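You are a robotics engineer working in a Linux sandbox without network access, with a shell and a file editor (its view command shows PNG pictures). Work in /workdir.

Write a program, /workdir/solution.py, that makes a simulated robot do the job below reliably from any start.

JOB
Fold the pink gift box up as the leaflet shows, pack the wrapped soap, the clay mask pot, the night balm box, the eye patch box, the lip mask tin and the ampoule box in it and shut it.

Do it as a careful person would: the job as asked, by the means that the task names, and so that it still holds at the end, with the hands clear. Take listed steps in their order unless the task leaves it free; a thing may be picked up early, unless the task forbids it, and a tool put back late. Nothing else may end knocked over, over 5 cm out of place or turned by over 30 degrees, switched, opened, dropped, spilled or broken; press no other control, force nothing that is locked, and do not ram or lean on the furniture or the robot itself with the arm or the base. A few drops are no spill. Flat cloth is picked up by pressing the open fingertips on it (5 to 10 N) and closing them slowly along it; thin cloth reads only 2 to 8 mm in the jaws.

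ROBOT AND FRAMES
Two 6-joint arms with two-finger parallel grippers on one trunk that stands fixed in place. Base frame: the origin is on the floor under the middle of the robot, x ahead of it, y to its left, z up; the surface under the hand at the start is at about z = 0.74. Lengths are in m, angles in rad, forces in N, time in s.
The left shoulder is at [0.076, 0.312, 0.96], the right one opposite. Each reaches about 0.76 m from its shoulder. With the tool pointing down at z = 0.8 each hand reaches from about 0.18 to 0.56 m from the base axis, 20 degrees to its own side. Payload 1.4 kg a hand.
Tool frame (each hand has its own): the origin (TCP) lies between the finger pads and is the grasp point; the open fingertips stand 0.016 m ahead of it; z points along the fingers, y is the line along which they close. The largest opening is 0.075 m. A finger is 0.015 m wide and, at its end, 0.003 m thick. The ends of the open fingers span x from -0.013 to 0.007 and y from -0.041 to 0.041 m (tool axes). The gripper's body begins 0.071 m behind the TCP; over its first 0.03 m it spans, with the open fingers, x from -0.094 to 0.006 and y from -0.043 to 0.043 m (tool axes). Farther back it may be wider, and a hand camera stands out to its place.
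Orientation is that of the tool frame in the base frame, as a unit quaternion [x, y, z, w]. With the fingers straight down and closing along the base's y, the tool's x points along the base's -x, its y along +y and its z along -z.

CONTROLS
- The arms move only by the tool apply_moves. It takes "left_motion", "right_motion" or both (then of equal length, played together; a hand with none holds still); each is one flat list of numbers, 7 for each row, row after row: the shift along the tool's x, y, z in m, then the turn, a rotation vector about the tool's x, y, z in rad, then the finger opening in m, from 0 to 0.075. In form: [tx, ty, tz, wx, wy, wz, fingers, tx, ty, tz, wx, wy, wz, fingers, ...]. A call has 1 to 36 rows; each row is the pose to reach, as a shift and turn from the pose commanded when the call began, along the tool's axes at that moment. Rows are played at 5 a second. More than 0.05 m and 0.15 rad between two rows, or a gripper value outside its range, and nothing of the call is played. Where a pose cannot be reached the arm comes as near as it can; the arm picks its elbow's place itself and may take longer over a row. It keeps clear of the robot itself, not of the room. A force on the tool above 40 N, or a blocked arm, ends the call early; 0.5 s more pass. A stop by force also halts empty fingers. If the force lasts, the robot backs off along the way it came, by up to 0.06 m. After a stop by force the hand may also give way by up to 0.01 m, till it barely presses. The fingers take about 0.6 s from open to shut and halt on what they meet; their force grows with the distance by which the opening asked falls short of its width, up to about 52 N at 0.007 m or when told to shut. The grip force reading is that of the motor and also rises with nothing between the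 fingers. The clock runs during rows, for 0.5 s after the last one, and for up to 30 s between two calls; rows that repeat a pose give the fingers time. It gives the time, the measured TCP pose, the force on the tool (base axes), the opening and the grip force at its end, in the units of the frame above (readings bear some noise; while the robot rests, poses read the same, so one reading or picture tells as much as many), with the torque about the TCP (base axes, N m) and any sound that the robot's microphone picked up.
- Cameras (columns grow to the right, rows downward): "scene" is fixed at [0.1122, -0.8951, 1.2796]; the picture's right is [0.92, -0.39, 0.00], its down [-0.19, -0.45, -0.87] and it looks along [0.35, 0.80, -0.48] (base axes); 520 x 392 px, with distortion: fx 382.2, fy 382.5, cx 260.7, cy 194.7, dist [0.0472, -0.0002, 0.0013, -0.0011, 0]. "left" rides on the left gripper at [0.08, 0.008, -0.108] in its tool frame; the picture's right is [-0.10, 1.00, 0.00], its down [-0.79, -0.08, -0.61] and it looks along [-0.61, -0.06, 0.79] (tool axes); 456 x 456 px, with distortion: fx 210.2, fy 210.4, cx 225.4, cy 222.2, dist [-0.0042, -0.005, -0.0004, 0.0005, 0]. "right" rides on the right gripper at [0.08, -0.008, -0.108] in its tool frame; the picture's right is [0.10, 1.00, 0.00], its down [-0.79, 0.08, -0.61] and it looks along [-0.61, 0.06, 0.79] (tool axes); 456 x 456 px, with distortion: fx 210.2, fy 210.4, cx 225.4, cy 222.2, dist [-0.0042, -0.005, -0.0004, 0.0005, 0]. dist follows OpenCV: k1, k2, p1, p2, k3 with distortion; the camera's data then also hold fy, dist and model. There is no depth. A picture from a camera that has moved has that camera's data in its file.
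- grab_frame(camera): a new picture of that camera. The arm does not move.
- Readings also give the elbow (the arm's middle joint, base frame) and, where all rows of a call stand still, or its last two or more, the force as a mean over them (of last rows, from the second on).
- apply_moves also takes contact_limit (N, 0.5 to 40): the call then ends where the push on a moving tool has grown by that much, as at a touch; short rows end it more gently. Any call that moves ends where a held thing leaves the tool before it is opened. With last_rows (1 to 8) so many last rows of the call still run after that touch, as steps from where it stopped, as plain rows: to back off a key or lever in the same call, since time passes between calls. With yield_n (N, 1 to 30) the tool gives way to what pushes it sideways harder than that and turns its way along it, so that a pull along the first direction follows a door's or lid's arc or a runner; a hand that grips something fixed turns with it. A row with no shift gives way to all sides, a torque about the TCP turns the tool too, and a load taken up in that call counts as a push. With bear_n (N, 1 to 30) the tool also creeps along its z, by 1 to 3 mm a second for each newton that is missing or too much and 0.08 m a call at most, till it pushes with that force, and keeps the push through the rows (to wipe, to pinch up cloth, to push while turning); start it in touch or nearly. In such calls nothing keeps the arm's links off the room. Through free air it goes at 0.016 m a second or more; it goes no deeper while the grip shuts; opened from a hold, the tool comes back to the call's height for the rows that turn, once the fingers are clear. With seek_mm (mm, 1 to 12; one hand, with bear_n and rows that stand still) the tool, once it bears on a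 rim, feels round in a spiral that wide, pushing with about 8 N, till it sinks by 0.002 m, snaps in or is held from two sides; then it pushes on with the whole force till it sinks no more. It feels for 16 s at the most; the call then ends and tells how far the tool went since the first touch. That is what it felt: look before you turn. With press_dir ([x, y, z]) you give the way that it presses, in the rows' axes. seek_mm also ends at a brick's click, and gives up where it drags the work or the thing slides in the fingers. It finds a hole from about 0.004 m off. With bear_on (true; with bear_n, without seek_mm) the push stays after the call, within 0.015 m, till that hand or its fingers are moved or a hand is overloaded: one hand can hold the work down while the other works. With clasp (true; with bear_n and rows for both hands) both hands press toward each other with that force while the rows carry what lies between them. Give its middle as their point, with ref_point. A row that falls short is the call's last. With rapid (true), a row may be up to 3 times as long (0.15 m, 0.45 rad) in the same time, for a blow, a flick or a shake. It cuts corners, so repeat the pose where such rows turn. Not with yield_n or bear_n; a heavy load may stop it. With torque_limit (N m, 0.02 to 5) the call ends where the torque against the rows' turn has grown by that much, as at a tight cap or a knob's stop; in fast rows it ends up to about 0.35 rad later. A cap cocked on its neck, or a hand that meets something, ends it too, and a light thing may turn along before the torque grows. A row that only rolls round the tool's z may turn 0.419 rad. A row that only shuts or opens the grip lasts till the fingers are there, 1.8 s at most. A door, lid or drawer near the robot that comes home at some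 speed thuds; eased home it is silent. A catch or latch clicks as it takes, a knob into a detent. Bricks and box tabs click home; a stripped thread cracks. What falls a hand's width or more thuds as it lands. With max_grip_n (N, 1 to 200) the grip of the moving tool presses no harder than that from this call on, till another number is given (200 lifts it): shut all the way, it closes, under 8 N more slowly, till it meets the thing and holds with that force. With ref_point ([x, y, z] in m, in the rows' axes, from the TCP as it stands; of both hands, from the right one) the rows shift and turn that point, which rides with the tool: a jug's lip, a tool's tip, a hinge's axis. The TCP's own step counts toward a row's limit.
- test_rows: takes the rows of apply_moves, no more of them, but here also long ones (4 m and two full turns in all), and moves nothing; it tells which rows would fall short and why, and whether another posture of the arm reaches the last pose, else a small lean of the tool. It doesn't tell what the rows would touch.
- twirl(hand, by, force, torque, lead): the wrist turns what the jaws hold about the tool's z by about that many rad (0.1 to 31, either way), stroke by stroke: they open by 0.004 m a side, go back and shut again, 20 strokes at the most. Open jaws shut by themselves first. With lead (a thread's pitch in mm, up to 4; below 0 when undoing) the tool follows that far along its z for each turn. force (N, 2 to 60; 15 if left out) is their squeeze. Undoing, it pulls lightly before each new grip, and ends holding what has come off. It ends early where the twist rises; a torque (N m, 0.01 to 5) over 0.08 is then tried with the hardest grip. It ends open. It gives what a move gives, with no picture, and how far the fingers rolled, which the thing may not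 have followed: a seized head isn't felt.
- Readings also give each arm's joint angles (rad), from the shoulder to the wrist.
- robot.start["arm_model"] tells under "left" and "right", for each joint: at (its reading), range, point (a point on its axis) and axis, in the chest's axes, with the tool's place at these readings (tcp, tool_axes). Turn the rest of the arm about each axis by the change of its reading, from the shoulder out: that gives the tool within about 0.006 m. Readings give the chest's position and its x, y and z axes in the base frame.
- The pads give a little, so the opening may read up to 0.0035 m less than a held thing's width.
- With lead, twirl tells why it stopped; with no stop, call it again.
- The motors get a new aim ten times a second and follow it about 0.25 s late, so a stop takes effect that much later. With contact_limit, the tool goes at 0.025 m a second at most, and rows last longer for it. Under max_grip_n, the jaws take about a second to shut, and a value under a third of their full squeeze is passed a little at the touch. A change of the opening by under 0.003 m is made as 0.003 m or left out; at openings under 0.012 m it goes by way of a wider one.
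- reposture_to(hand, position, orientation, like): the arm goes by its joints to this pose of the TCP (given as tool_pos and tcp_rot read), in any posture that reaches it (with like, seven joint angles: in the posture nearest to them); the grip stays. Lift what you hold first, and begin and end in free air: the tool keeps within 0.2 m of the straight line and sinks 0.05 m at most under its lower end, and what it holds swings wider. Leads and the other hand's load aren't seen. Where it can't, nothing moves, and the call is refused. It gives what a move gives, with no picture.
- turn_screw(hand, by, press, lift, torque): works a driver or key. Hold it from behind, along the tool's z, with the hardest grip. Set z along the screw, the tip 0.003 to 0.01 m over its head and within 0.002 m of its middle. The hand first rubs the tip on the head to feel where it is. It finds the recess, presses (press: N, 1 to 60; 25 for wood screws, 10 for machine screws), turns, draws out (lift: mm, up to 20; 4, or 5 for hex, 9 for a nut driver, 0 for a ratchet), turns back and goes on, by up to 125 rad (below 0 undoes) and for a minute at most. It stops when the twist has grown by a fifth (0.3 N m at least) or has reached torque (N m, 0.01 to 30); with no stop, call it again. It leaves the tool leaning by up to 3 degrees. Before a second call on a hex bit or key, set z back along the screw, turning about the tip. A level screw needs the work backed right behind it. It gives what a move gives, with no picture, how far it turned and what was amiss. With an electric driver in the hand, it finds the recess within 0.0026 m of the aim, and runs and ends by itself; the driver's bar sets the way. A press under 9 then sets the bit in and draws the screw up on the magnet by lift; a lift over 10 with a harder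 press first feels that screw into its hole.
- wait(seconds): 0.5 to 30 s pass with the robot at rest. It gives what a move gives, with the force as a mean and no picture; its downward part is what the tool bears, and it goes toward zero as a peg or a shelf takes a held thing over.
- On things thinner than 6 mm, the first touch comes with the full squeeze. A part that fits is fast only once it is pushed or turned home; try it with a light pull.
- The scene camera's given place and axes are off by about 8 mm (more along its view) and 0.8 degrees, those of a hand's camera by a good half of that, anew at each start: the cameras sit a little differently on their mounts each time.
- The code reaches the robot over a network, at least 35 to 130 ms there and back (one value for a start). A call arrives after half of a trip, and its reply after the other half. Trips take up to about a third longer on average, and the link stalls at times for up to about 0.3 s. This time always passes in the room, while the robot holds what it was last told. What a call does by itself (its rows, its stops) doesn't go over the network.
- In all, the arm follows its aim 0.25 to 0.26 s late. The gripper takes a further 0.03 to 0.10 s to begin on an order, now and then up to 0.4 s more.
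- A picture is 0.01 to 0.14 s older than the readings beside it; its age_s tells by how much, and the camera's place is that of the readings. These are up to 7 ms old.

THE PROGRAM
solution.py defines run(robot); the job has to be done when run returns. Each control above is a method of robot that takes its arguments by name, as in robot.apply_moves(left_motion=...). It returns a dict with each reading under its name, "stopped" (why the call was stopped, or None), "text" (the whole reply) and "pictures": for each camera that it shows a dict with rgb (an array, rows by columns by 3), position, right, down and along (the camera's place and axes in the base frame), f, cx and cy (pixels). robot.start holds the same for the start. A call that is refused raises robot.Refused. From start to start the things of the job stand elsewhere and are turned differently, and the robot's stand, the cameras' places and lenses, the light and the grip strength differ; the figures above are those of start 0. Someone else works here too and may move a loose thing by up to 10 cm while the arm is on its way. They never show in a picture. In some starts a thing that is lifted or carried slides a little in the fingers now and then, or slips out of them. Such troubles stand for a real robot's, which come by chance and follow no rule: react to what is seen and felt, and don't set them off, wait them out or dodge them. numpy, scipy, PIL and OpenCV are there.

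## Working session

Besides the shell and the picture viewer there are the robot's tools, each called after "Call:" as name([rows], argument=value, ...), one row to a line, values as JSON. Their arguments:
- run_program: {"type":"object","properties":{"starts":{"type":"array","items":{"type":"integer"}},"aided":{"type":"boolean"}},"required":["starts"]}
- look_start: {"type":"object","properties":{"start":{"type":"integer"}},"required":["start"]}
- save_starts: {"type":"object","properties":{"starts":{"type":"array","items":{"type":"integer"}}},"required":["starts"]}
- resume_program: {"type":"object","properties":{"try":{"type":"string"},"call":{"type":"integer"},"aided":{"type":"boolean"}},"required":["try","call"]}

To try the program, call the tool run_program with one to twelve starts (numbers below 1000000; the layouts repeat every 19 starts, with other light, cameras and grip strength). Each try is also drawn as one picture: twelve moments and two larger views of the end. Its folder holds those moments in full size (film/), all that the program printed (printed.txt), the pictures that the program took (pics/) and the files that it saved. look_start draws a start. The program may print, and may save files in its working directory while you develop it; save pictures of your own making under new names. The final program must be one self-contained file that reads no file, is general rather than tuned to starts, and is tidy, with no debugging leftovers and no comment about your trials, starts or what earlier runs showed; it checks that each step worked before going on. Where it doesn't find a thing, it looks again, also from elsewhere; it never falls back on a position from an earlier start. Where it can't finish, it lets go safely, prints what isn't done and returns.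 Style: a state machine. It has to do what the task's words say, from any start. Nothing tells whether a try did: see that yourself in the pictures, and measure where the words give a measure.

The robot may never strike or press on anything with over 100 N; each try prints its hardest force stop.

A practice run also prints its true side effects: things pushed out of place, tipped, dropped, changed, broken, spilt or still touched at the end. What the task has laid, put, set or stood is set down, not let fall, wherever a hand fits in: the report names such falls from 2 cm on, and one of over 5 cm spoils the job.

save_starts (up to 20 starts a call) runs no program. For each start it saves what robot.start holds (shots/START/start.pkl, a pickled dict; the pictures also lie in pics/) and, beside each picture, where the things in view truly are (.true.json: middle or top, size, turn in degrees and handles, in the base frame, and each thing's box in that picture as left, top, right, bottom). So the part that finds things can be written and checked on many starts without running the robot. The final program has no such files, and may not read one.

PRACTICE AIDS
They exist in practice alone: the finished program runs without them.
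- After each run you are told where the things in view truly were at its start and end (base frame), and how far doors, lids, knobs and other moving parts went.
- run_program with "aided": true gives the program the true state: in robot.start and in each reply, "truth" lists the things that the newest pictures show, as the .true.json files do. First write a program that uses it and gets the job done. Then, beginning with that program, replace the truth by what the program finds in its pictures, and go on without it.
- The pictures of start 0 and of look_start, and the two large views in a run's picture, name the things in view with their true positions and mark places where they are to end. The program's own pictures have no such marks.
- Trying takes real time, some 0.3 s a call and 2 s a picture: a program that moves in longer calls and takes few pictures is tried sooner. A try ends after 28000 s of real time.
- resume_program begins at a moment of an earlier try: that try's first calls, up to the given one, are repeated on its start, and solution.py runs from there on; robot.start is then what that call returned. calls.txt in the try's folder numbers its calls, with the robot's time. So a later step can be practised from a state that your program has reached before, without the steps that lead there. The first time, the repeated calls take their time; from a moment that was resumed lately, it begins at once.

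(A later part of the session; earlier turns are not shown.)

```bash
cd /workdir; cat /tmp/p9_old.py; cat dev/p9z_job.py; cat dev/lib.py
```

```text
# ---------------------------------------------------------------- packing

PINCH = np.array([-0.001, 0.0, 0.009])  # where the pads hold a thing, tool frame
CARRY = 0.075                           # height at which things are carried


class Item:
    """A thing to pack: its size and its place in the box in mm, and where it was last seen, as
    the pose of the middle of its bottom."""

    def __init__(self, name, size, is_round, slot):
        self.name, self.size, self.is_round = name, np.array(size) / 1000, is_round
        self.slot, self.place = np.array([*slot, 0]) / 1000 + (TABLE + CARD) * UP, None
        corners = np.array([[1, 1, 0], [-1, 1, 0], [-1, -1, 0], [1, -1, 0]])
        ring = ([heading(a) for a in range(0, 360, 12)] if is_round
                else np.linspace(corners, np.roll(corners, 1, 0), 10).reshape(-1, 3))
        self.rim = (np.array(ring) / 2 + UP) * self.size

    def slots(self):
        """The ways that it may lie in the box at the origin, with its length along v."""
        step = 15 if self.is_round else 90 if self.size[0] == self.size[1] else 180
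        return np.array([pose(turn(UP, math.radians(a)), self.slot) for a in range(90, 450, step)])

    def grips(self, arms):
        """The ways to take it from above; far off, the hand leans and takes its near end."""
        found = []
        for degrees in range(0, 360, 15 if self.is_round else 90):
            for pitch, near in ((0, 0), (10, 0), (20, 0), (30, 0), (37, 0), (40, 0.01), (43, 0.014)):
                if not (near and self.is_round):
                    width = self.size[int(degrees % 180 == 0)]
                    T = tool_at(near * heading(degrees) + (0.014 + 0.0001 * pitch) * UP,
                                upright(degrees, pitch), PINCH)
                    over = shifted(T, (CARRY - 0.005) * UP + 0.0005 * pitch * heading(degrees))
                    found += [Way(arm, [T, over], 0.05 * pitch + 50 * width, width=width)
                              for arm in arms]
        return found


def crowding(grip, T, points, play):
    """What speaks against a grip on a thing at some place, with points of other things round it."""
    poses = [blend(*(T @ grip.poses), t) for t in (0.0, 0.25, 0.5, 1.0)]
    near = [touches(poses, width, points, margin) for margin in (0.0, 0.003, 0.006)
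            for width in [min(grip.width + play, OPEN)]]
    return np.inf if near[0] else 3.0 * near[1] + 1.0 * near[2]


def plan_carry(rig, item, items):
    """A grip and a goal for a thing: its place in the box or, if no one grip does for that, a
    place on the table from where it can be taken again."""
    rims = np.vstack([rig.box.rims()] + [carry(other.place, other.rim) for other in items
                                         if other is not item and other.place is not None])
    grips, slots = item.grips(rig.arms.values()), rig.place @ item.slots()
    takes = {grip: grip.price(item.place) + crowding(grip, item.place, rims, 0.016)
             for grip in grips if grip.reached(item.place[None], 0.0)[0]}
    takes = {grip: cost for grip, cost in takes.items() if cost < np.inf}

    def puts(grips):
        found = [(crowding(grip, T, rims, 0.004), grip, T)
                 for grip in grips for T in slots[grip.reached(slots, 0.003)]]
        return [put for put in found if put[0] < np.inf]
    direct = puts(takes)
    if direct:
        return min(direct, key=lambda put: put[0] + takes[put[1]])[1:] + (True,)
    later = {grip for cost, grip, _ in puts(grips[:14] if item.is_round else grips)}
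    if item.is_round:
        later = [grip for grip in grips if any(
            grip.arm is other.arm and grip.cost == other.cost for other in later)]
    spots = rig.room.spots(rims)
    spots = spots[np.any([grip.reached(spots, 0.012) for grip in later], 0)] if later else spots[:0]
    spots = spots[np.argsort(np.linalg.norm(spots[:, :2, 3] - [rig.box.x, rig.box.y + 0.1], axis=1))]
    for grip in sorted(takes, key=takes.get):
        for T in spots[grip.reached(spots, 0.008)]:
            if crowding(grip, T, rims, 0.03) == 0:
                return grip, T, False
    raise Trouble(f"the {item.name} can't be brought to the box")


def take(rig, item, grip):
    arm, (T, over) = grip.arm, item.place @ grip.poses
    arm.move(blend(T, over, 0.35), width=min(grip.width + 0.02, OPEN), step=0.025, hold=1)
    arm.settle()
    arm.move(T, step=0.012, hold=1)
    arm.move(width=0, hold=2, max_grip_n=10)
    arm.move(blend(T, over, 0.3), over, step=0.02)


def put(rig, grip, goal):
    arm, (T, over) = grip.arm, goal @ grip.poses
    rig.reach(arm, over, 0.0)
    arm.move(blend(T, over, 0.4), step=0.025, hold=1)
    arm.settle()
    arm.move(T, step=0.012, hold=1)
    arm.move(width=grip.width + 0.005, hold=2, max_grip_n=200)
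    arm.move(blend(T, over, 0.3), over, step=0.02)


def goods():
    return [Item("lip mask tin", (42, 42, 18), True, (0, 31)),
            Item("eye patch box", (56, 44, 20), False, (54, -31)),
            Item("clay mask pot", (46, 46, 22), True, (-55, 31)),
            Item("wrapped soap", (60, 42, 22), False, (-54, -31)),
            Item("night balm box", (46, 46, 22), False, (55, 31)),
            Item("ampoule box", (60, 34, 18), False, (0, -31))]


# ---------------------------------------------------------------- the job

SIDES = ("near", "far")
EARS = [f"{side} {end} ear" for end in ("front", "back") for side in SIDES]


class Job:
    """The state machine. Each state judges by what was last seen whether its part is done. If it
    is, it names the next state; if not, it makes one stroke, whose outcome is looked at."""

    STATES = (("find the box", "survey", 4),        # its part, its method, its turns at most
              ("raise the sides", "sides", 30),
              ("fold the ears in", "ears", 24),
              ("fold the front wall over", "front_wall", 30),
              ("fold the lid's wings and flap", "lid_tabs", 40),
              ("raise the back wall", "back_wall", 5),
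              ("pack the goods", "pack", 30),
              ("shut the lid", "shut", 6))

    def __init__(self, robot):
        self.rig, self.items = Rig(robot), goods()
        self.waiting, self.turns = list(self.STATES), 0

    def run(self):
        while self.waiting and self.turns <= self.waiting[0][2]:
            self.take_turn()
        self.rig.let_go()
        left = ", ".join(part for part, _, _ in self.waiting)
        print(f"Not done: {left}." if left else "The box is packed and shut.")

    def take_turn(self):
        part, state, _ = self.waiting[0]
        try:
            self.rig.review()
            if getattr(self, state)():
                self.waiting, self.turns = self.waiting[1:], 0
                return
        except Trouble as trouble:
            print(f"{part}: {trouble}")
            self.rig.let_go()
        self.turns += 1

    def angle(self, name):
        return raised(self.rig.box, name)

    @staticmethod
    def need(made):
        if not made:
            raise Trouble("there is no room for the next stroke")

    def survey(self):
        rig = self.rig
        for hand in HANDS:                  # the fingers show how each camera sits
            rig.view(hand)
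        view = rig.view("scene")
        if not rig.estimate.find(view):
            raise Trouble("the box isn't in sight")
        rig.estimate.update([view])
        rig.look(rig.right)
        view.correct(rig.estimate.mean[ERRORS["scene"]])
        rig.room = Room(view, rig.box)
        rig.look(rig.left, (0.0, 0.12))
        return True

    def sides(self):
        for name in SIDES:
            if self.angle(name) < 78:
                return self.need(scoop_side(self.rig, name) if self.angle(name) > 11
                                 else claw_up(self.rig, name))
        return True

    def ears(self):
        for name in EARS:
            if self.angle(name) < 68:
                return self.need(fork_ear(self.rig, name))
            if "back" in name and self.angle(name) < 87:
                return self.need(squeeze_ear(self.rig, name))
        return True

    def front_wall(self):
        wall, bend = self.angle("front"), self.angle("inner")
        if wall > 80 and bend > 165:
            return True
        return self.need(tuck_front(self.rig) if wall > 20 and bend > 50
                         else lift_front(self.rig) if bend > 70
                         else scoop_inner(self.rig) if bend > 11
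                         else claw_up(self.rig, "inner"))

    def lid_tabs(self):
        for name, least, lasts in (("near wing", 87, (136, 126, 116)),
                                   ("far wing", 87, (136, 126, 116)), ("flap", 35, (96,))):
            angle = self.angle(name)
            if angle < least:
                return self.need(clamp_down(self.rig, name) if angle > 55
                                 else angle > 14 and swing_up(self.rig, name, *lasts)
                                 or claw_up(self.rig, name))
        return True

    def back_wall(self):
        return self.angle("back") + self.angle("lid") > 12 or self.need(hoist_back(self.rig))

    def pack(self):
        return True

    def shut(self):
        return self.angle("back") + self.angle("lid") > 172 or self.need(shut_lid(self.rig))


def run(robot):
    Job(robot).run()
import pickle,json,glob,os,sys,time
for f in sorted(glob.glob('/workdir/dev/p[1-9]*_*.py')): exec(compile(open(f).read(),f,'exec'))
np.set_printoptions(linewidth=200,suppress=True,precision=3)
def load(run): return pickle.load(open(f'/workdir/runs/{run}/log.pkl','rb'))
def meas(l,h): return pose(Rotation.from_quat(l[h+'_tcp_rot']).as_matrix(),l[h+'_tool_pos'])
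NAMES={'right side':'near','left side':'far','front wall':'front','wall top':'top','inner wall':'inner','back wall':'back','lid':'lid','lid flap':'flap','right lid wing':'near wing','left lid wing':'far wing','right front ear':'near front ear','left front ear':'far front ear','right back ear':'near back ear','left back ear':'far back ear'}
def truebox(T):
    b=T['pink gift box']; return Box(b['centre'][0],b['centre'][1],np.radians((b['yaw']+360)%360-180),{v:np.radians(T[k]['now']) for k,v in NAMES.items() if k in T})
def draw(view,box,scale=2,reach=3,gamma=0.6):
    im=cv2.resize((255*(view.rgb[...,::-1]/255.)**gamma).astype(np.uint8),None,fx=scale,fy=scale,interpolation=cv2.INTER_CUBIC)
    e=Edges(view,box); m,s=e.match(reach)
    for p,o,l,k in zip(e.pixels,e.outline,e.line,s):
        cv2.circle(im,tuple(int(v) for v in ((p+0.5)*scale-0.5).round()),1,((0,255,0) if o else (255,0,0) if l else (255,255,0)) if k>0.2 else (0,0,255),-1)
    return im
def sheet(ims,cols,out='/workdir/v/a.png'):
    H=max(i.shape[0] for i in ims);W=max(i.shape[1] for i in ims)
    ims=[cv2.copyMakeBorder(i,0,H-i.shape[0],0,W-i.shape[1],0) for i in ims]
    while len(ims)%cols: ims.append(np.zeros_like(ims[0]))
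    cv2.imwrite(out,np.vstack([np.hstack(ims[r:r+cols]) for r in range(0,len(ims),cols)]))
def truth(k):
    T={}
    for f in glob.glob(f'/workdir/shots/{k}/pics/*.true.json'):
        d=json.load(open(f)); d=d if isinstance(d,list) else d.get('things',d)
        for t in d: T[t['name'].replace('pink gift box ','')]=t
    return T
def start(k): return pickle.load(open(f'/workdir/shots/{k}/start.pkl','rb'))
class R_: pass
def mkrig(s):
    r=R_(); r.start=s; return Rig(r)
import io
class _U(pickle.Unpickler):
    def persistent_load(s,i): return globals()[i]
def Unpick(b): return _U(io.BytesIO(b)).load()
def replay(L,n,k=0):
    """estimate before, views and groups of the look that ended at call n"""
    E,vs,groups=Unpick(L[n]['updates'][k]); views=[]
    for i,(cam,given,pivot,gain,free) in enumerate(vs):
        m=max(j for j in L if j<=n and cam in L[j]['pics'])
        v=View(L[m]['pics'][cam],cam); v.pose=v.given=given; v.pivot,v.gain,v.free=pivot,gain,(np.unpackbits(free)[:v.free.size].reshape(v.free.shape) if free.ndim==1 else free).astype(np.float32); views.append(v)
    return E,views,groups
def looks(L): return [n for n in L if 'updates' in L[n]]
def snapshot(run,n): return Unpick(load(run)[n]['state'])
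def experiment():
    s=open('/tmp/e.py').read(); exec(s,globals())
def rig_at(L,n,E=None):
    r=R_(); r.start=L[0]['start']; rig=Rig(r); rig.reading=L[n]['last']
    if E: rig.estimate=E
    return rig
def box_err(E,T):
    b=truebox(T); c=carry(E.box.frame(),[0,0.002,0]); return np.array([(c[0]-b.x)*1000,(c[1]-b.y)*1000,np.degrees(E.mean[2]-b.yaw)])
```

```bash
cd /workdir; cat dev/p1_core.py dev/p3_see.py
```

```text
import collections
import contextlib
import copy
import itertools
import math

import cv2
import numpy as np
from scipy.linalg import block_diag
from scipy.spatial.distance import cdist
from scipy.spatial.transform import Rotation

HANDS = ("left", "right")
UP = np.array([0.0, 0.0, 1.0])
OPEN = 0.075
TIP = np.array([0.0, 0.0, 0.016])       # end of the shut fingers, tool frame


# ---------------------------------------------------------------- geometry

def unit(v):
    v = np.asarray(v, float)
    return v / np.linalg.norm(v)


def turn(axis, angle):
    """Rotation matrix about a unit axis."""
    x, y, z = axis
    c, s = math.cos(angle), math.sin(angle)
    k = 1 - c
    return np.array([[c + x * x * k, x * y * k - z * s, x * z * k + y * s],
                     [y * x * k + z * s, c + y * y * k, y * z * k - x * s],
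                     [z * x * k - y * s, z * y * k + x * s, c + z * z * k]])


def rot_exp(w):
    angle = math.sqrt(w[0] ** 2 + w[1] ** 2 + w[2] ** 2)
    return np.eye(3) if angle < 1e-12 else turn(np.asarray(w) / angle, angle)


def rot_log(R):
    w = 0.5 * np.array([R[2, 1] - R[1, 2], R[0, 2] - R[2, 0], R[1, 0] - R[0, 1]])
    s, c = math.sqrt(w @ w), 0.5 * (R[0, 0] + R[1, 1] + R[2, 2] - 1)
    if c < -0.99:
        return Rotation.from_matrix(R).as_rotvec()
    return w if s < 1e-9 else w * (math.atan2(s, c) / s)


def pose(R=None, p=(0.0, 0.0, 0.0)):
    T = np.eye(4)
    if R is not None:
        T[:3, :3] = R
    T[:3, 3] = p
    return T


def inverse(T):
    return pose(T[:3, :3].T, -T[:3, :3].T @ T[:3, 3])


def carry(T, points):
    return np.asarray(points, float) @ T[:3, :3].T + T[:3, 3]


def shifted(T, way):
    return pose(T[:3, :3], T[:3, 3] + way)


def twisted(T, twist, pivot):
    """A pose shifted by twist[:3] and turned by twist[3:] about a pivot."""
    R = rot_exp(twist[3:])
    return pose(R, pivot - R @ pivot + twist[:3]) @ T


def blend(A, B, t):
    R = A[:3, :3] @ rot_exp(t * rot_log(A[:3, :3].T @ B[:3, :3]))
    return pose(R, A[:3, 3] + t * (B[:3, 3] - A[:3, 3]))


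def apart(A, B):
    """Distance and angle between two poses."""
    return (float(np.linalg.norm(A[:3, 3] - B[:3, 3])),
            float(np.linalg.norm(rot_log(A[:3, :3].T @ B[:3, :3]))))


def axes(z, x):
    """Tool axes with the fingers along z and the camera side towards x."""
    z = unit(z)
    x = unit(np.asarray(x, float) - z * (z @ x))
    return np.column_stack([x, np.cross(z, x), z])


def tool_at(point, R, contact=TIP):
    """Tool pose that puts a point of the tool at a place."""
    return pose(R, np.asarray(point, float) - R @ contact)


class Kinematics:
    """Forward and inverse kinematics of one arm, from the robot's own arm model."""
    JOINTS = [0, 1, 3, 4, 5, 6]
    SQUARE = np.radians([0, 0, 90, 90, 90, 0])      # upper arm up, forearm ahead, fingers down

    def __init__(self, start, hand):
        model = start["arm_model"][hand]
        chest = np.array(start["chest position"])
        self.q0 = np.array(model["at"])[self.JOINTS]
        self.range = np.array(model["range"])[self.JOINTS]
        self.point = np.array(model["point"])[self.JOINTS] + chest
        self.axis = np.array([unit(model["axis"][j]) for j in self.JOINTS])
        R = Rotation.from_matrix(np.array(model["tool_axes"]).T).as_matrix()
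        self.home = pose(R, np.array(model["tcp"]) + chest)
        tool, axis, point = self.chain(self.SQUARE)
        self.sense = np.sign(axis.sum(1)) * [1, 1, 1, 1, -1, -1]    # the arms mirror each other
        wrist = np.r_[point[5, :2], point[4, 2]]
        self.base, self.wrist = point[0] * [1, 1, 0], carry(inverse(tool), wrist)
        flat = (np.vstack([point[1:4], wrist]) - self.base) @ [1j, 0, 1]
        self.shoulder, self.links = flat[0], np.diff(flat)     # as z + ix in the arm's plane

    def chain(self, q):
        """Tool pose, and the axis and a point of each joint."""
        R, t = np.eye(3), np.zeros(3)
        axis, point = np.empty((6, 3)), np.empty((6, 3))
        for j in range(6):
            axis[j], point[j] = R @ self.axis[j], R @ self.point[j] + t
            R = R @ turn(self.axis[j], q[j] - self.q0[j])
            t = point[j] - R @ self.point[j]
        return pose(R, t) @ self.home, axis, point

    def forward(self, q):
        return self.chain(q)[0]

    def jacobian(self, q):
        T, axis, point = self.chain(q)
        return np.vstack([np.cross(axis, T[:3, 3] - point).T, axis.T])

    def solve(self, T):
        """Joint angles for a pose or an array of poses; out of reach, the elbow is straight."""
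        T = np.asarray(T)
        wrist = T[..., :3, :3] @ self.wrist + T[..., :3, 3] - self.base
        heading = np.arctan2(wrist[..., 1], wrist[..., 0])
        c, s = np.cos(heading)[..., None], np.sin(heading)[..., None]
        flat = T[..., 2, :3] + 1j * (c * T[..., 0, :3] + s * T[..., 1, :3])
        aside = c * T[..., 1, :3] - s * T[..., 0, :3]
        pitch = np.angle(-flat[..., 2])
        upper, fore, last = self.links
        span = (wrist[..., 2] + 1j * np.hypot(wrist[..., 0], wrist[..., 1])
                - last * np.exp(1j * pitch) - self.shoulder)
        cosine = (abs(span) ** 2 - abs(upper) ** 2 - abs(fore) ** 2) / (2 * abs(upper * fore))
        elbow = np.arccos(np.clip(cosine, -1, 1)) - np.angle(fore / upper)
        shoulder = np.angle(span / (upper + fore * np.exp(1j * elbow)))
        ahead = (flat * np.exp(-1j * pitch)[..., None]).imag
        return self.SQUARE + self.sense * np.stack(
            [heading, shoulder, elbow, pitch - shoulder - elbow, -np.arcsin(aside[..., 2]),
             np.arctan2(ahead[..., 1], -ahead[..., 0])], -1)

    def balls(self, T):
        """Middles of balls that cover the arm, for a pose or an array of poses: three on the upper
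        arm, three on the forearm, two on the wrist, the fingers, the palm's ends and the camera."""
        T = np.asarray(T)
        heading, *bends = np.moveaxis(((self.solve(T) - self.SQUARE) * self.sense)[..., :4], -1, 0)
        links = np.exp(1j * np.cumsum(np.stack(bends, -1), -1)) * self.links
        motor = 1 + (-0.009 + 0.077j) / self.links[2]
        flat = self.shoulder + links @ np.array([[0.33, 0.66, 1, 1, 1, 1, 1, 1],
                                                 [0, 0, 0, 0.3, 0.65, 1, 1, 1],
                                                 [0, 0, 0, 0, 0, 0, 1, motor]])
        arm = self.base + np.stack([flat.imag * np.cos(heading)[..., None],
                                    flat.imag * np.sin(heading)[..., None], flat.real], -1)
        hand = np.array([[-0.005, 0.03, -0.015, 1], [-0.005, -0.03, -0.015, 1],
                         [-0.06, 0.035, -0.08, 1], [-0.06, -0.035, -0.08, 1], [0.075, 0, -0.12, 1]])
        return np.concatenate([arm, hand @ T[..., :3, :].swapaxes(-1, -2)], -2)


# ---------------------------------------------------------------- pictures

PINK = 0.13                             # card is pinker than this, the table and greys are not
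PINK_STEP = 0.55                        # from the table to the card
CORNER_SPLITS = np.cumsum([len(panel.corners) for panel in PANELS.values()])[:-1]


class View:
    """A picture with its camera."""

    def __init__(self, picture, camera="scene"):
        self.camera, self.gain = camera, np.eye(6)      # how the estimated errors move the camera
        R = np.column_stack([picture["right"], picture["down"], picture["along"]])
        self.pose = pose(Rotation.from_matrix(R).as_matrix(), picture["position"])
        self.given = self.pose
        self.pivot = self.pose[:3, 3]       # the point about which the pose is in doubt
        self.focal = np.array([picture["f"], picture.get("fy", picture["f"])])
        self.centre = np.array([picture["cx"], picture["cy"]])
        self.dist = np.array(picture.get("dist", np.zeros(5)), float)
        self.rgb = np.asarray(picture["rgb"])[..., :3]
        logs = np.log(cv2.GaussianBlur(self.rgb.astype(np.float32), (0, 0), 0.7) + 4)
        self.light = logs.mean(2)
        self.tint = logs[..., ::2] - logs[..., 1:2]         # red and blue against green
        self.pink = self.tint.sum(2)
        self.free = np.ones(self.light.shape, np.float32)   # 0 where the robot is in the way
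        self.votes = None

    def hide(self, points, margin):
        """Leave out the part of the picture that a convex body covers."""
        points = points[(points - self.pose[:3, 3]) @ self.pose[:3, 2] > 0]
        if len(points):
            hull = cv2.convexHull(self.project(points).round().astype(np.int32))
            cv2.fillConvexPoly(self.free, hull, 0)
            cv2.polylines(self.free, [hull], True, 0, 2 * margin)

    def project(self, points):
        local = (np.asarray(points, float) - self.pose[:3, 3]) @ self.pose[:3, :3]
        depth = np.maximum(local[..., 2], 0.01)
        x, y = local[..., 0] / depth, local[..., 1] / depth
        k1, k2, p1, p2, _ = self.dist
        r2 = np.minimum(x * x + y * y, 2.5)
        grow = 1 + k1 * r2 + k2 * r2 * r2
        bent = np.stack([x * grow + 2 * p1 * x * y + p2 * (r2 + 2 * x * x),
                         y * grow + 2 * p2 * x * y + p1 * (r2 + 2 * y * y)], -1)
        return bent * self.focal + self.centre

    def rays(self, pixels):
        (fx, fy), (cx, cy) = self.focal, self.centre
        flat = cv2.undistortPoints(np.asarray(pixels, float).reshape(-1, 1, 2),
                                   np.array([[fx, 0, cx], [0, fy, cy], [0, 0, 1]]), self.dist)
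        return np.c_[flat[:, 0], np.ones(len(flat))] @ self.pose[:3, :3].T

    def slope(self, points, normals):
        """How far each point moves along a picture direction for a step along x, y, z."""
        local = (points - self.pose[:3, 3]) @ self.pose[:3, :3]
        across = normals * self.focal / local[:, 2:]
        along = -(across * local[:, :2]).sum(1) / local[:, 2]
        return np.c_[across, along] @ self.pose[:3, :3].T

    def cover(self, box):
        """How well the box covers what is pink, and leaves the table bare."""
        if self.votes is None:
            votes = np.interp(self.pink, [-0.15, -0.07, 0.14, 0.24], [-1, -0.3, -0.3, 1])
            self.votes = (votes * self.free)[::2, ::2].astype(np.float32)
        mask = np.zeros(self.votes.shape, np.uint8)
        corners = (self.project(box.corners()) * 4).round().astype(np.int32)
        for polygon in np.split(corners, CORNER_SPLITS):
            cv2.fillConvexPoly(mask, polygon, 1, shift=3)
        return float(self.votes[mask > 0].sum())

    def correct(self, twist):
        self.pose = twisted(self.given, twist, self.pivot)

    @staticmethod
    def read(image, pixels):
        """Values of an image at pixels; 0 outside of it."""
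        where = np.asarray(pixels, np.float32)
        flat = where.reshape(-1, 2)
        flat = np.vstack([flat, np.zeros((-len(flat) % 1024 or 1024, 2), np.float32)])
        values = cv2.remap(image, flat.reshape(-1, 1024, 2), None, cv2.INTER_LINEAR)
        values = values.reshape(-1, *image.shape[2:])[:where.size // 2]
        return values.reshape(where.shape[:-1] + image.shape[2:])

    def across(self, image, pixels, normals, offsets):
        """Profiles of an image across edges, smoothed along them."""
        lines = pixels[:, None] + offsets[None, :, None] * normals[:, None]
        beside = normals[:, None, ::-1] * [1, -1]
        return sum(self.read(image, lines + k * beside) for k in (-1.5, 0, 1.5)) / 3


def spaced(a, b, spacing=0.006):
    count = int(np.linalg.norm(b - a) / spacing)
    return [a + (b - a) * (i + 1) / (count + 1) for i in range(count)]


def blank_marks():
    """Points round each panel, and points on the creases and slits, which show as lines while
    the card is flat there. For each: its panel, the panel across the line or -1, its place in
    the flat blank and its outward direction."""
    names, marks = list(PANELS), []
    for k, (name, panel) in enumerate(PANELS.items()):
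        for a, b, n in zip(panel.corners, np.roll(panel.corners, -1, 0), panel.normals):
            marks += [(k, -1, p, n) for p in spaced(a, b)]
            if name not in ("floor", "top", "inner") and n @ panel.out < -0.99:
                marks += [(k, names.index(panel.parent), p, n) for p in spaced(a, b)]
            elif "ear" in name and n[0] * a[0] < -0.09:
                marks += [(k, names.index(name.split()[1]), p + 0.00075 * n, n)
                          for p in spaced(a, b, 0.004)]
    return [np.array(column) for column in zip(*marks)]


MARKS = blank_marks()


class Edges:
    """The box's edges and lines as a camera should see them."""

    def __init__(self, view, box):
        frames = box.frames()
        owner, other, flat, outward = MARKS
        placed = np.array(list(frames.values()))
        T, line = placed[owner], other >= 0
        points = np.einsum("nij,nj->ni", T[:, :3, :3], flat) + T[:, :3, 3]
        outward, faces = np.einsum("nij,nj->ni", T[:, :3, :3], outward), T[:, :3, 2]
        pixels = view.project(points)
        along = view.project(points + 0.001 * np.cross(faces, outward)) - pixels
        normals = along[:, ::-1] * [1, -1] / (np.linalg.norm(along, axis=1)[:, None] + 1e-9)
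        slope = view.slope(points, normals)
        sign = np.where((slope * outward).sum(1) < 0, -1, 1)[:, None]
        normals, slope = normals * sign, slope * sign
        side = np.where(line[:, None], view.pose[:3, 3] - points, slope)
        points = points + 0.5 * CARD * faces * np.sign((side * faces).sum(1))[:, None]
        seen = ((view.read(view.free, pixels) > 0.99) & (np.linalg.norm(along, axis=1) > 0.08)
                & ((points - view.pose[:3, 3]) @ view.pose[:3, 2] > 0.03)
                & (~line | (np.abs(T - placed[other]).max((1, 2)) < 0.08)))
        owner, other, line = owner[seen], other[seen], line[seen]
        points, pixels, normals = points[seen], pixels[seen], normals[seen]
        inner, outer, beyond = (
            first_hit(frames, view.pose[:3, 3], view.rays(pixels + k * normals))
            if len(pixels) else owner for k in (-1.5, 1.5, 5.0))
        level = (outer >= 0) & (np.abs((placed[outer, :3, 2] * placed[owner, :3, 2]).sum(1)) > 0.95)
        keep = np.where(line, beyond == other,
                        (inner == owner) & ~level & ((outer < 0) == (beyond < 0)))
        self.owner, self.points, self.normals = owner[keep], points[keep], normals[keep]
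        self.line, self.outline = line[keep], (~line & (outer < 0))[keep]
        self.view, self.frames, self.pixels = view, frames, view.project(self.points)

    def strengths(self, reach):
        """How much the picture looks like each edge, at offsets up to reach pixels."""
        view = self.view
        offsets = np.arange(-reach - 4, reach + 4.1, 0.5)
        pink, light, free = (view.across(image, self.pixels, self.normals, offsets)
                             for image in (view.pink, view.light, view.free))
        count = len(offsets) - 16

        def near(values, first, last):
            return sum(values[:, 8 + k:8 + k + count] for k in range(first, last + 1)) / (
                last - first + 1)
        inside, outside = near(pink, -6, -2), near(pink, 2, 6)
        outline = (near(pink, -4, -1) - near(pink, 1, 4)) / PINK_STEP
        outline *= (inside > PINK) & (outside < PINK)
        step = [near(v, -3, -1) - near(v, 1, 3) - (near(v, -6, -4) - near(v, -3, -1)
                + near(v, 1, 3) - near(v, 4, 6)) * 2 / 3 for v in (light, pink)]
        fold = np.minimum(np.hypot(step[0] / 0.2, step[1] / 0.4), 1.2)
        line = np.tanh((near(light, -8, -5) + near(light, 5, 8) - 2 * near(light, -2, 2)) / 0.12)
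        on_card = np.minimum(inside, outside) > PINK
        strength = np.where(self.outline[:, None], outline,
                            np.where(self.line[:, None], line, fold) * on_card)
        return offsets[8:-8], strength * (near(free, -8, 8) > 0.99)

    def match(self, reach):
        """For each edge the offset at which the picture shows it, and how surely."""
        offsets, strength = self.strengths(reach)
        best = np.argmax(strength * np.exp(-0.5 * (offsets / reach) ** 2), 1)
        rows = np.arange(len(best))
        for _ in range(2):
            best = np.clip(best, 1, len(offsets) - 2)
            best += np.argmax([strength[rows, best + k] for k in (-1, 0, 1)], 0) - 1
        best = np.clip(best, 1, len(offsets) - 2)
        a, b, c = (strength[rows, best + k] for k in (-1, 0, 1))
        peak = np.clip(0.5 * (a - c) / np.minimum(a - 2 * b + c, -1e-6), -1, 1)
        sure = np.clip((b - 0.25) / 0.3, 0, 1) * np.where(self.outline, 1.0, 0.5)
        return offsets[best] + 0.5 * peak, sure

    def evidence(self):
        """How well the edges are borne out where they are expected."""
        best = np.clip(self.strengths(2)[1].max(1, initial=0), 0, 1)
        return float((best - 0.3)[~self.line].sum())

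    def slopes(self, box, creases):
        """How the edges move in the picture with the box's x, y, yaw and creases,
        and with the camera."""
        slope = self.view.slope(self.points, self.normals)
        columns = [slope[:, 0], slope[:, 1],
                   np.cross(self.points - [box.x, box.y, 0], slope)[:, 2]]
        for name in creases:
            T, panel = self.frames[name], PANELS[name]
            moves = CARRIES[name][self.owner]
            lever = np.cross(self.points - carry(T, panel.hinge), slope)
            columns.append(moves * (lever @ (T[:3, :3] @ panel.axis)))
        return np.column_stack(columns), -np.c_[slope, np.cross(self.points - self.view.pivot, slope)]


def robust_step(J, miss, sure, prior, offset, reach):
    """Least-squares step that heeds stray matches less and less."""
    step = np.zeros(len(prior))
    for scale in np.geomspace(reach, max(0.2 * reach, 0.7), 5):
        weight = sure / (1 + ((miss - J @ step) / scale) ** 2) ** 2
        normal = (J.T * weight) @ J + prior
        step = np.linalg.solve(normal, J.T @ (weight * miss) - prior @ offset)
    return step, normal, weight


def finger_outline(width):
    """The fingers' outline as the hand's camera sees it: points in the tool frame, the
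    direction of the outline there, and on which side the background is."""
    outer, inner = np.arange(0.009, -0.05, -0.004), np.arange(0.009, -0.03, -0.004)
    thick = np.interp(-outer, [-0.0098, 0.0135, 0.05], [0.002, 0.0061, 0.0211])
    pad = np.interp(-inner, [-0.0098, 0.002, 0.03], [-0.0004, -0.0002, 0.0017])
    lines, sides = [], []
    for s in (1, -1):
        lines += [np.c_[np.full(len(outer), 0.007), s * (width / 2 + thick), outer],
                  np.c_[0.93 * inner - 0.0163, s * (width / 2 + pad), inner]]
        sides += [s] * len(outer) + [-s] * len(inner)
    return np.vstack(lines), np.vstack([np.gradient(a, axis=0) for a in lines]), np.array(sides)


def fit_mount(picture, tool, width):
    """How the camera truly sits on the hand, from the fingers in its picture: a twist in the
    tool frame, and the share of their outline that was found."""
    view = View(picture)
    view.pose = view.given = inverse(tool) @ view.pose
    view.pivot = view.given[:3, 3]
    bright = np.exp(view.light / 2)
    points, along, sides = finger_outline(width)
    prior, twist = np.diag(np.repeat([0.004, 0.007], 3) ** -2.0), np.zeros(6)
    for reach in (18, 10, 6, 3, 3):
        pixels = view.project(points)
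        normals = (view.project(points + 0.1 * along) - pixels)[:, ::-1] * [1, -1]
        normals *= (np.sign(normals[:, 0]) * sides / np.linalg.norm(normals, axis=1))[:, None]
        offsets = np.arange(-reach - 2, reach + 2.1, 0.25)
        line = view.across(bright, pixels, normals, offsets)
        rise = line[:, 16:] + line[:, 12:-4] - line[:, 4:-12] - line[:, :-16]
        slope = view.slope(points, normals)
        step, _, weight = robust_step(
            -np.c_[slope, np.cross(points - view.pivot, slope)], offsets[8:-8][rise.argmax(1)],
            np.clip(rise.max(1) / 3 - 0.3, 0, 1), prior, twist, reach)
        twist += step
        view.correct(twist)
    return twist, float(weight.mean())


def hide_fingers(view, tool, width):
    for s in (1, -1):
        finger = np.array([[0.007, 0.002, 0.016], [-0.004, -0.001, 0.016], [0.007, 0.024, -0.056],
                           [-0.05, 0.0, -0.035], [0.007, 0.0, -0.056]])
        view.hide(carry(tool, (finger + [0, width / 2, 0]) * [1, s, 1]), 4)
```

```bash
cd /workdir; cat dev/p5_arm.py dev/p5_room.py
```

```text
# ---------------------------------------------------------------- the arms

STIFFNESS = np.array([180.0, 330.0, 160.0, 20.0, 10.0, 10.0])      # of the joints, N m per rad
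FLEX = 0.00012                          # m per N that the links give, unseen by the motors
ELBOW_RANGE = (0.6, 2.78)
SLAB = 0.21                             # low down, the hands keep ahead of the robot's base plate
BULK = np.array([[0.08, 0.0, -0.108], [-0.04, 0.05, -0.085], [-0.04, -0.05, -0.085],
                 [-0.09, 0.0, -0.085], [-0.04, 0.0, -0.17]])        # camera, palm and wrist
RADII = np.array([50, 50, 54, 40, 40, 50, 35, 45, 22, 22, 40, 40, 35]) / 1000   # of an arm's balls
LIMBS = ([0, 2], [2, 5], [5, 6, 7], [6, 7, 12], [6, 10, 11])        # the balls that hang together
AROUND = np.array([unit(way) for way in itertools.product((-1, 0, 1), repeat=3) if any(way)])


def arms_apart(first, second):
    """The least gap between one arm's balls at some poses and the other's at some others.
    Axes of the second before that of its poses are kept."""
    between = cdist(second.reshape(-1, 3), first.reshape(-1, 3)) - np.tile(RADII, len(first))
    return (between.min(1).reshape(second.shape[:-1]) - RADII).min((-2, -1))


def touches(poses, width, points, margin):
    """Whether a hand at any of some poses comes that near to any of some points."""
    poses = np.reshape(poses, (-1, 4, 4))
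    x, y, z = np.moveaxis((points - poses[:, None, :3, 3]) @ poses[:, :3, :3], -1, 0)
    back, aside = TIP[2] - z, np.abs(y) - width / 2
    finger = ((back > -margin) & (x < 0.007 + margin) & (x > -0.004 - 0.9 * back - 1.3 * margin)
              & (x > -0.06 - margin) & (aside > -margin)
              & (aside < np.interp(back, [0, 0.03, 0.066], [0.003, 0.006, 0.021]) + margin))
    palm = ((np.abs(back - 0.11) < 0.03 + margin) & (np.abs(x + 0.04) < 0.055 + margin)
            & (np.abs(y) < 0.052 + margin))
    camera = np.hypot(np.hypot(x - np.clip(x, 0, 0.08), y), back - 0.124) < 0.035 + margin
    wrist = (back > 0.11) & (np.hypot(x + 0.035, y) < 0.042 + margin)
    return bool((finger | palm | camera | wrist).any())


class Trouble(Exception):
    """A step can't be done as it was planned."""


class Halt(Trouble):
    """The robot didn't play a move to its end."""


class Slip(Halt):
    """What the fingers held has left them."""


class Arm:
    """Moves one hand along true tool poses."""

    def __init__(self, rig, hand):
        self.rig, self.hand = rig, hand
        self.kin = Kinematics(rig.robot.start, hand)
        self.aim = self.kin.home            # commanded pose, as the motors see it
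        self.width = OPEN                   # commanded opening
        self.goal = self.kin.home           # true pose that was last asked for
        self.trim = np.zeros(3)             # makes up for the joints' friction and sag
        self.mounts = []                    # fits of how the camera sits on the hand

    def get(self, name):
        return self.rig.reading[f"{self.hand}_{name}"]

    def joints(self):
        return np.array(self.get("joint angles"))[Kinematics.JOINTS]

    def read_pose(self):
        return pose(Rotation.from_quat(self.get("tcp_rot")).as_matrix(), self.get("tool_pos"))

    def error(self, q):
        """Twist from the pose that the motors tell to the true one."""
        return self.rig.estimate.arm_error(self.hand, self.kin.jacobian(q))

    def tool(self):
        T = self.read_pose()
        return twisted(T, self.error(self.joints()), T[:3, 3])

    def view(self, picture):
        """A picture of this hand's camera, placed as well as the fingers in it tell."""
        tool, width = self.read_pose(), self.get("gripper_width")
        if len(self.mounts) < 16:
            self.mounts.append(fit_mount(picture, tool, width))
        best = sorted(self.mounts, key=lambda fit: -fit[1])[:len(self.mounts) // 2 + 1]
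        view = View(picture, self.hand)
        seat = inverse(tool) @ view.pose
        view.pose = view.given = tool @ twisted(seat, np.median([twist for twist, _ in best], 0),
                                                seat[:3, 3])
        view.pivot, view.gain = tool[:3, 3], Estimate.arm_gain(self.kin.jacobian(self.joints()))
        hide_fingers(view, tool, width)
        view.hide(carry(tool, [[0.007, y, z] for y in (-0.2, 0.2) for z in (-0.055, -0.13)]), 4)
        return view

    def hide(self, view):
        """Leave the arm out of a picture from elsewhere."""
        hide_fingers(view, self.tool(), self.get("gripper_width"))
        hulls = self.kin.balls(self.tool())[:, None] + 0.9 * RADII[:, None, None] * AROUND
        for limb in LIMBS:
            view.hide(hulls[limb].reshape(-1, 3), 1)

    def reaches(self, poses, spare=0.0):
        """Whether the arm can take a pose, or each of an array of them, with room to spare."""
        poses, error = np.asarray(poses), self.rig.estimate.mean[ERRORS[self.hand]]
        q = self.kin.solve(poses - pose(p=error[6:]) + np.eye(4)) - error[:6]
        low, high = self.kin.range.T
        bulk = poses[..., :3, :3] @ BULK.T + poses[..., :3, 3:]
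        clear = (bulk[..., 0, :] > SLAB + spare) | (bulk[..., 2, :] > TABLE + 0.17)
        if self.rig.room:
            clear &= self.rig.room.spares(bulk.swapaxes(-1, -2))
        return ((np.minimum(q - low, high - q).min(-1) > 0.08 + 5 * spare) & clear.all(-1)
                & (q[..., 2] > ELBOW_RANGE[0] + 16 * spare) & (q[..., 2] < ELBOW_RANGE[1] - 6 * spare)
                & (bulk[..., 2, :].min(-1) > TABLE + 0.035) & (poses[..., 0, 3] > SLAB - 0.03))

    def effort(self, poses):
        """How far the joints have to go to each pose."""
        return np.abs((self.kin.solve(poses) - self.joints()) * [2, 2, 2, 1, 1, 0.5]).sum(-1)

    def pressing(self, T, point, force):
        """The pose to ask for so that the tool stands at T while a force acts on it at a point."""
        q = self.kin.solve(T)
        give = self.kin.jacobian(q).T @ np.r_[force, np.cross(point - T[:3, 3], force)] / STIFFNESS
        return self.kin.forward(q - give) @ inverse(self.kin.forward(q)) @ T

    def touch(self, T, force=7.0):
        """Come down to about a pose, till the fingers stand on what is there."""
        self.move(shifted(T, 0.011 * UP), step=0.022, hold=1)
        self.settle()
        free = self.get("force")[2]
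        for depth in np.arange(-0.001, 0.012, 0.002):
            self.move(shifted(T, -depth * UP), step=0.006)
            if self.get("force")[2] - free > force:
                break

    def feel(self, point, height):
        """A point of the hand stands on something that high: learn from it how the arm is off."""
        T, gain = self.tool(), Estimate.arm_gain(self.kin.jacobian(self.joints()))
        point = carry(T, point)
        miss = height - point[2] - FLEX * (self.get("force")[2] - 2)
        if abs(miss) < 0.008:
            slopes = gain[2] + np.cross(point - T[:3, 3], UP) @ gain[3:]
            self.rig.estimate.learn(self.hand, slopes, miss, 0.001)
            self.goal = self.tool() @ inverse(T) @ self.goal

    def bear(self, T, point, force):
        """Come down to about a pose, and press with that force on a point under the fingers."""
        self.touch(T, 5.0)
        sunk = (self.tool()[2, 3] - T[2, 3]) * UP
        self.move(self.pressing(shifted(T, sunk), point + sunk, force * UP), step=0.005, hold=1)
        for _ in range(3):
            if self.keep(None, force):
                break
            self.move(hold=1)

    def keep(self, T, force):
        """While pressing down, trim the aim towards that force and towards the place of a pose.
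        It tells whether the force was right already."""
        softness = (self.kin.jacobian(self.joints())[2] ** 2 / STIFFNESS).sum() + FLEX
        missing = force + 2 - self.get("force")[2]          # the joints' friction reads as 2 N
        self.trim = self.trim - UP * np.clip(0.4 * missing * softness, -0.003, 0.003)
        if T is not None:
            miss = (T[:3, 3] - self.tool()[:3, 3]) * [1, 1, 0]
            self.trim = self.trim + np.clip(0.7 * miss, -0.008, 0.008)
        return abs(missing) < 4.5

    def move(self, *path, width=None, step=0.04, turn_step=0.13, hold=0, **options):
        """Go through poses, each given alone or with a finger opening."""
        self.width = self.width if width is None else width
        rows = []
        before, opening = self.aim, self.width
        for item in path or [self.goal]:
            self.goal, self.width = item if isinstance(item, tuple) else (item, self.width)
            after = self.motor_pose(self.goal)
            count = max(1, math.ceil(max(np.array(apart(before, after)) / [step, turn_step])))
            rows += [(blend(before, after, t), opening + t * (self.width - opening))
                     for t in np.arange(1, count + 1) / count]
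            before, opening = after, self.width
        rows += rows[-1:] * hold
        for first in range(0, len(rows), 36):
            self.play(rows[first:first + 36], options)

    def motor_pose(self, T):
        return twisted(T, np.r_[self.trim, 0, 0, 0] - self.error(self.kin.solve(T)), T[:3, 3])

    def motion(self, rows):
        back, flat = inverse(self.aim), []
        for T, width in rows:
            D = back @ T
            flat += [*D[:3, 3], *rot_log(D[:3, :3]), min(max(width, 0.0), OPEN)]
        return {self.hand + "_motion": [float(x) for x in flat]}

    def play(self, rows, options):
        self.rig.call("apply_moves", **self.motion(rows), **options)
        self.aim = rows[-1][0]
        stopped = self.rig.reading["stopped"]
        if stopped or "out of reach" in self.rig.reading["text"]:
            for arm in self.rig.arms.values() if stopped else [self]:
                arm.resume()
            kind = Slip if "left the tool" in (stopped or "") else Halt
            raise kind(f"the {self.hand} hand was stopped: {stopped or 'out of reach'}")

    def resume(self):
        """After a stop the command is where the hand has got to."""
        self.aim, self.goal, self.trim = self.read_pose(), self.tool(), np.zeros(3)

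    def settle(self, within=0.0015):
        """In free air, take out what the tool is off its goal."""
        for _ in range(2):
            miss = self.goal[:3, 3] - self.tool()[:3, 3]
            if np.linalg.norm(miss) > 0.02:
                goal = self.goal
                self.resume()
                self.move(goal, hold=1)
            elif np.linalg.norm(miss) > within:
                self.trim = self.trim + 0.8 * miss
                self.move(hold=1)

    def route(self, T, since=None):
        """The way to a pose by the joints, no lower than its lower end where that can be."""
        since = self.goal if since is None else since
        start, end = self.kin.solve([since, T])
        lowest, path = min(since[2, 3], T[2, 3]), []
        for t in np.linspace(0, 1, int(np.abs(end - start).max() / 0.11) + 2)[1:]:
            between = self.kin.forward(start + t * (end - start))
            raised = shifted(between, UP * max(0.0, lowest - between[2, 3]))
            path.append(raised if self.reaches(raised) else between)
        return path

    def travel(self, T, width=None):
        self.trim = np.zeros(3)
        self.move(*self.route(T), width=width, step=0.048, turn_step=0.145, hold=1)
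        for _ in range(2):
            if apart(self.tool(), T)[0] > 0.015:
                self.move(hold=3)

    @property
    def berth(self):
        """Where the hand waits, over its own base."""
        side = np.sign(self.kin.base[1])
        return tool_at([0.26, 0.38 * side, TABLE + 0.2], axes(-UP, [-1.0, 0.0, 0.0]))

    def lift_off(self):
        """Stop pressing down, without dragging what is under the fingers."""
        here = self.tool()
        self.trim = np.zeros(3)
        self.move(shifted(here, 0.003 * UP), shifted(here, 0.015 * UP), step=0.008)

    def lifted(self, T, height):
        """A pose straight over another, or over it and in where the arm is too short, with the tip
        at least that high."""
        way = max(TABLE + height - carry(T, TIP)[2], 0.0) * UP
        inward = unit((self.kin.base - T[:3, 3]) * [1, 1, 0])
        poses = [shifted(T, way + k * inward) for k in np.arange(0, 0.1, 0.01)]
        good = self.reaches(poses)
        return poses[int(np.argmax(good))] if way.any() and good.any() else T

    def rise(self, height):
        T = self.lifted(self.goal, height)
        if T is not self.goal:
            self.move(T)

    @property
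    def other(self):
        return self.rig.right if self is self.rig.left else self.rig.left

    def gap(self, poses):
        """How near the arm comes to the other one at some poses."""
        return arms_apart(self.kin.balls(poses), self.other.kin.balls([self.other.goal]))

    def free_to(self, T):
        """Whether the hand can rise and go to a pose without coming near the other arm."""
        over = self.lifted(self.goal, 0.1)
        return self.gap([over] + self.route(T, over)) > min(0.012, self.gap([self.goal]) - 0.002)

    def back_out(self):
        """Take a short step that the robot allows: up, back along the fingers, and away from the
        other arm."""
        low = carry(self.goal, TIP)[2] < TABLE + 0.1
        wanted = unit(1.5 * UP - self.goal[:3, 2] if low else (self.berth - self.goal)[:3, 3] + 0.01 * UP)
        ways = np.vstack([wanted, AROUND[AROUND[:, 2] > -0.1 * (not low) - 0.01]])
        poses = np.array([shifted(self.goal, 0.035 * way) for way in ways])
        merit = ways @ wanted + self.reaches(poses) + [40 * min(self.gap([T]), 0.02) for T in poses]
        for T in poses[np.argsort(-merit)]:
            rows = self.motion([(self.motor_pose(T), self.width)])
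            if "fall short" not in self.rig.call("test_rows", **rows)["text"]:
                return self.move(T, step=0.02)


# ---------------------------------------------------------------- the table

CELL = 0.005
PAPER = np.array([-0.08, 0.22])         # tint of the leaflet against that of the table
GRID = np.stack(np.meshgrid(np.arange(0.0, 1.0, CELL), np.arange(-1.0, 0.7, CELL), [TABLE],
                            indexing="ij"), -1)[:, :, 0]


def cells(points):
    return ((np.asarray(points)[..., :2] - GRID[0, 0, :2]) / CELL).round().astype(np.int32)


def opened(mask, size):
    return cv2.morphologyEx(mask.astype(np.uint8), cv2.MORPH_OPEN, np.ones((size, size), np.uint8))


def closed(mask, size):
    return cv2.morphologyEx(mask.astype(np.uint8), cv2.MORPH_CLOSE, np.ones((size, size), np.uint8))


def largest(mask):
    """The largest connected part of a mask."""
    count, labels, stats, _ = cv2.connectedComponentsWithStats(mask.astype(np.uint8))
    return labels == (1 + np.argmax(stats[1:, cv2.CC_STAT_AREA]) if count > 1 else -1)


def hull(mask):
    filled = np.zeros(mask.shape, np.uint8)
    if mask.any():
        cv2.fillConvexPoly(filled, cv2.convexHull(cv2.findNonZero(mask.astype(np.uint8))), 1)
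    return filled > 0


def distances(mask):
    """For each cell of the table's map, how far it is from the nearest cell outside a mask."""
    return cv2.distanceTransform(mask.astype(np.uint8), cv2.DIST_L2, 5) * CELL


class Room:
    """A map of where the table bears the box, and of what is in its way."""

    def __init__(self, view, box):
        """From a picture of the whole table, whose colour is that round the box."""
        pixels, card = view.project(GRID), np.zeros(GRID.shape[:2], np.uint8)
        for polygon in np.split(cells(box.corners())[:, ::-1], CORNER_SPLITS):
            cv2.fillConvexPoly(card, polygon, 1)
        tint, light = view.read(view.tint, pixels), view.read(view.light, pixels)
        off = distances(card == 0)
        ring = (off > 0.015) & (off < 0.1) & (light > 2) & (GRID[..., 0] > box.x - 0.05)
        odd = np.linalg.norm(tint - np.median(tint[ring], 0), axis=-1)
        dark = np.median(light[ring]) - light
        wood = opened((odd < 0.08) & (dark < 0.6), 5)
        labels = cv2.connectedComponents(wood | (off < 0.025))[1]
        wood &= labels == labels[tuple(cells([box.x, box.y]))]
        self.inside = distances(hull(wood)) - CELL
        things = opened((odd > 0.15) & (off > 0.015) & (self.inside > 0.02), 3)
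        self.clear = distances((closed(things, 9) == 0) & (GRID[..., 0] > SLAB - 0.055))
        paper = np.linalg.norm(tint - np.median(tint[ring], 0) - PAPER, axis=-1) < 0.13
        paper = hull(largest(closed(opened(paper & (dark < 0.5) & (self.inside > 0), 2), 3)))
        foot = np.where(paper, GRID[..., 0], np.inf).min(0)
        self.leaflet = distances(~paper | (foot > foot.min() + 0.07))

    @staticmethod
    def at(field, points):
        """The value of a map under each of some points."""
        where = np.clip(cells(points), 0, np.array(field.shape) - 1)
        return field[where[..., 0], where[..., 1]]

    def least(self, field, T, points):
        """The least value of a map under some points, for each of some motions."""
        where = T[:, :2, :3] @ np.asarray(points).T + T[:, :2, 3:]
        return self.at(field, where.swapaxes(1, 2)).min(1)

    def spares(self, points):
        """Whether the middles of a hand's parts keep clear of the leaflet, which leans back."""
        return self.at(self.leaflet, points) + 0.3 * np.minimum(points[..., 2] - TABLE, 0.1) > 0.06

    def bears(self, T, points, spare):
        return self.least(self.inside, T, points) > spare if len(points) else True

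    def spots(self, points):
        """Poses on the table for putting a small thing down, clear of some more points."""
        free = GRID[::4, ::4][(np.minimum(self.inside, self.clear - 0.015) > 0.045)[::4, ::4]]
        free = free[np.linalg.norm(free[:, None, :2] - points[::3, :2], axis=-1).min(1) > 0.07]
        return places(free[:, :1], free[:, 1:2], np.radians(np.arange(0, 360, 20))).reshape(
            -1, 4, 4) @ pose(p=TABLE * UP)

    def leeway(self, model, T):
        """How far the box stays from other things, for each of some places of it."""
        corners = model.corners()
        return self.least(self.clear, T, np.vstack([corners, (corners + np.roll(corners, 1, 0)) / 2]))

    def passable(self, model, now, shifts):
        """Which shifts of x, y and yaw keep the box on the table and clear of other things."""
        good = np.ones(len(shifts), bool)
        for measure, least in ((lambda T: self.least(self.inside, T, [[0, 0, 0], [0, -0.1, 0]]), 0.05),
                               (lambda T: self.leeway(model, T), 0.014)):
            least = min(least, measure(places(*now)[None])[0])
            for t in (1.0, 0.66, 0.33):
                good[good] = measure(places(*(now + t * shifts[good]).T)) >= least
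        return good
```

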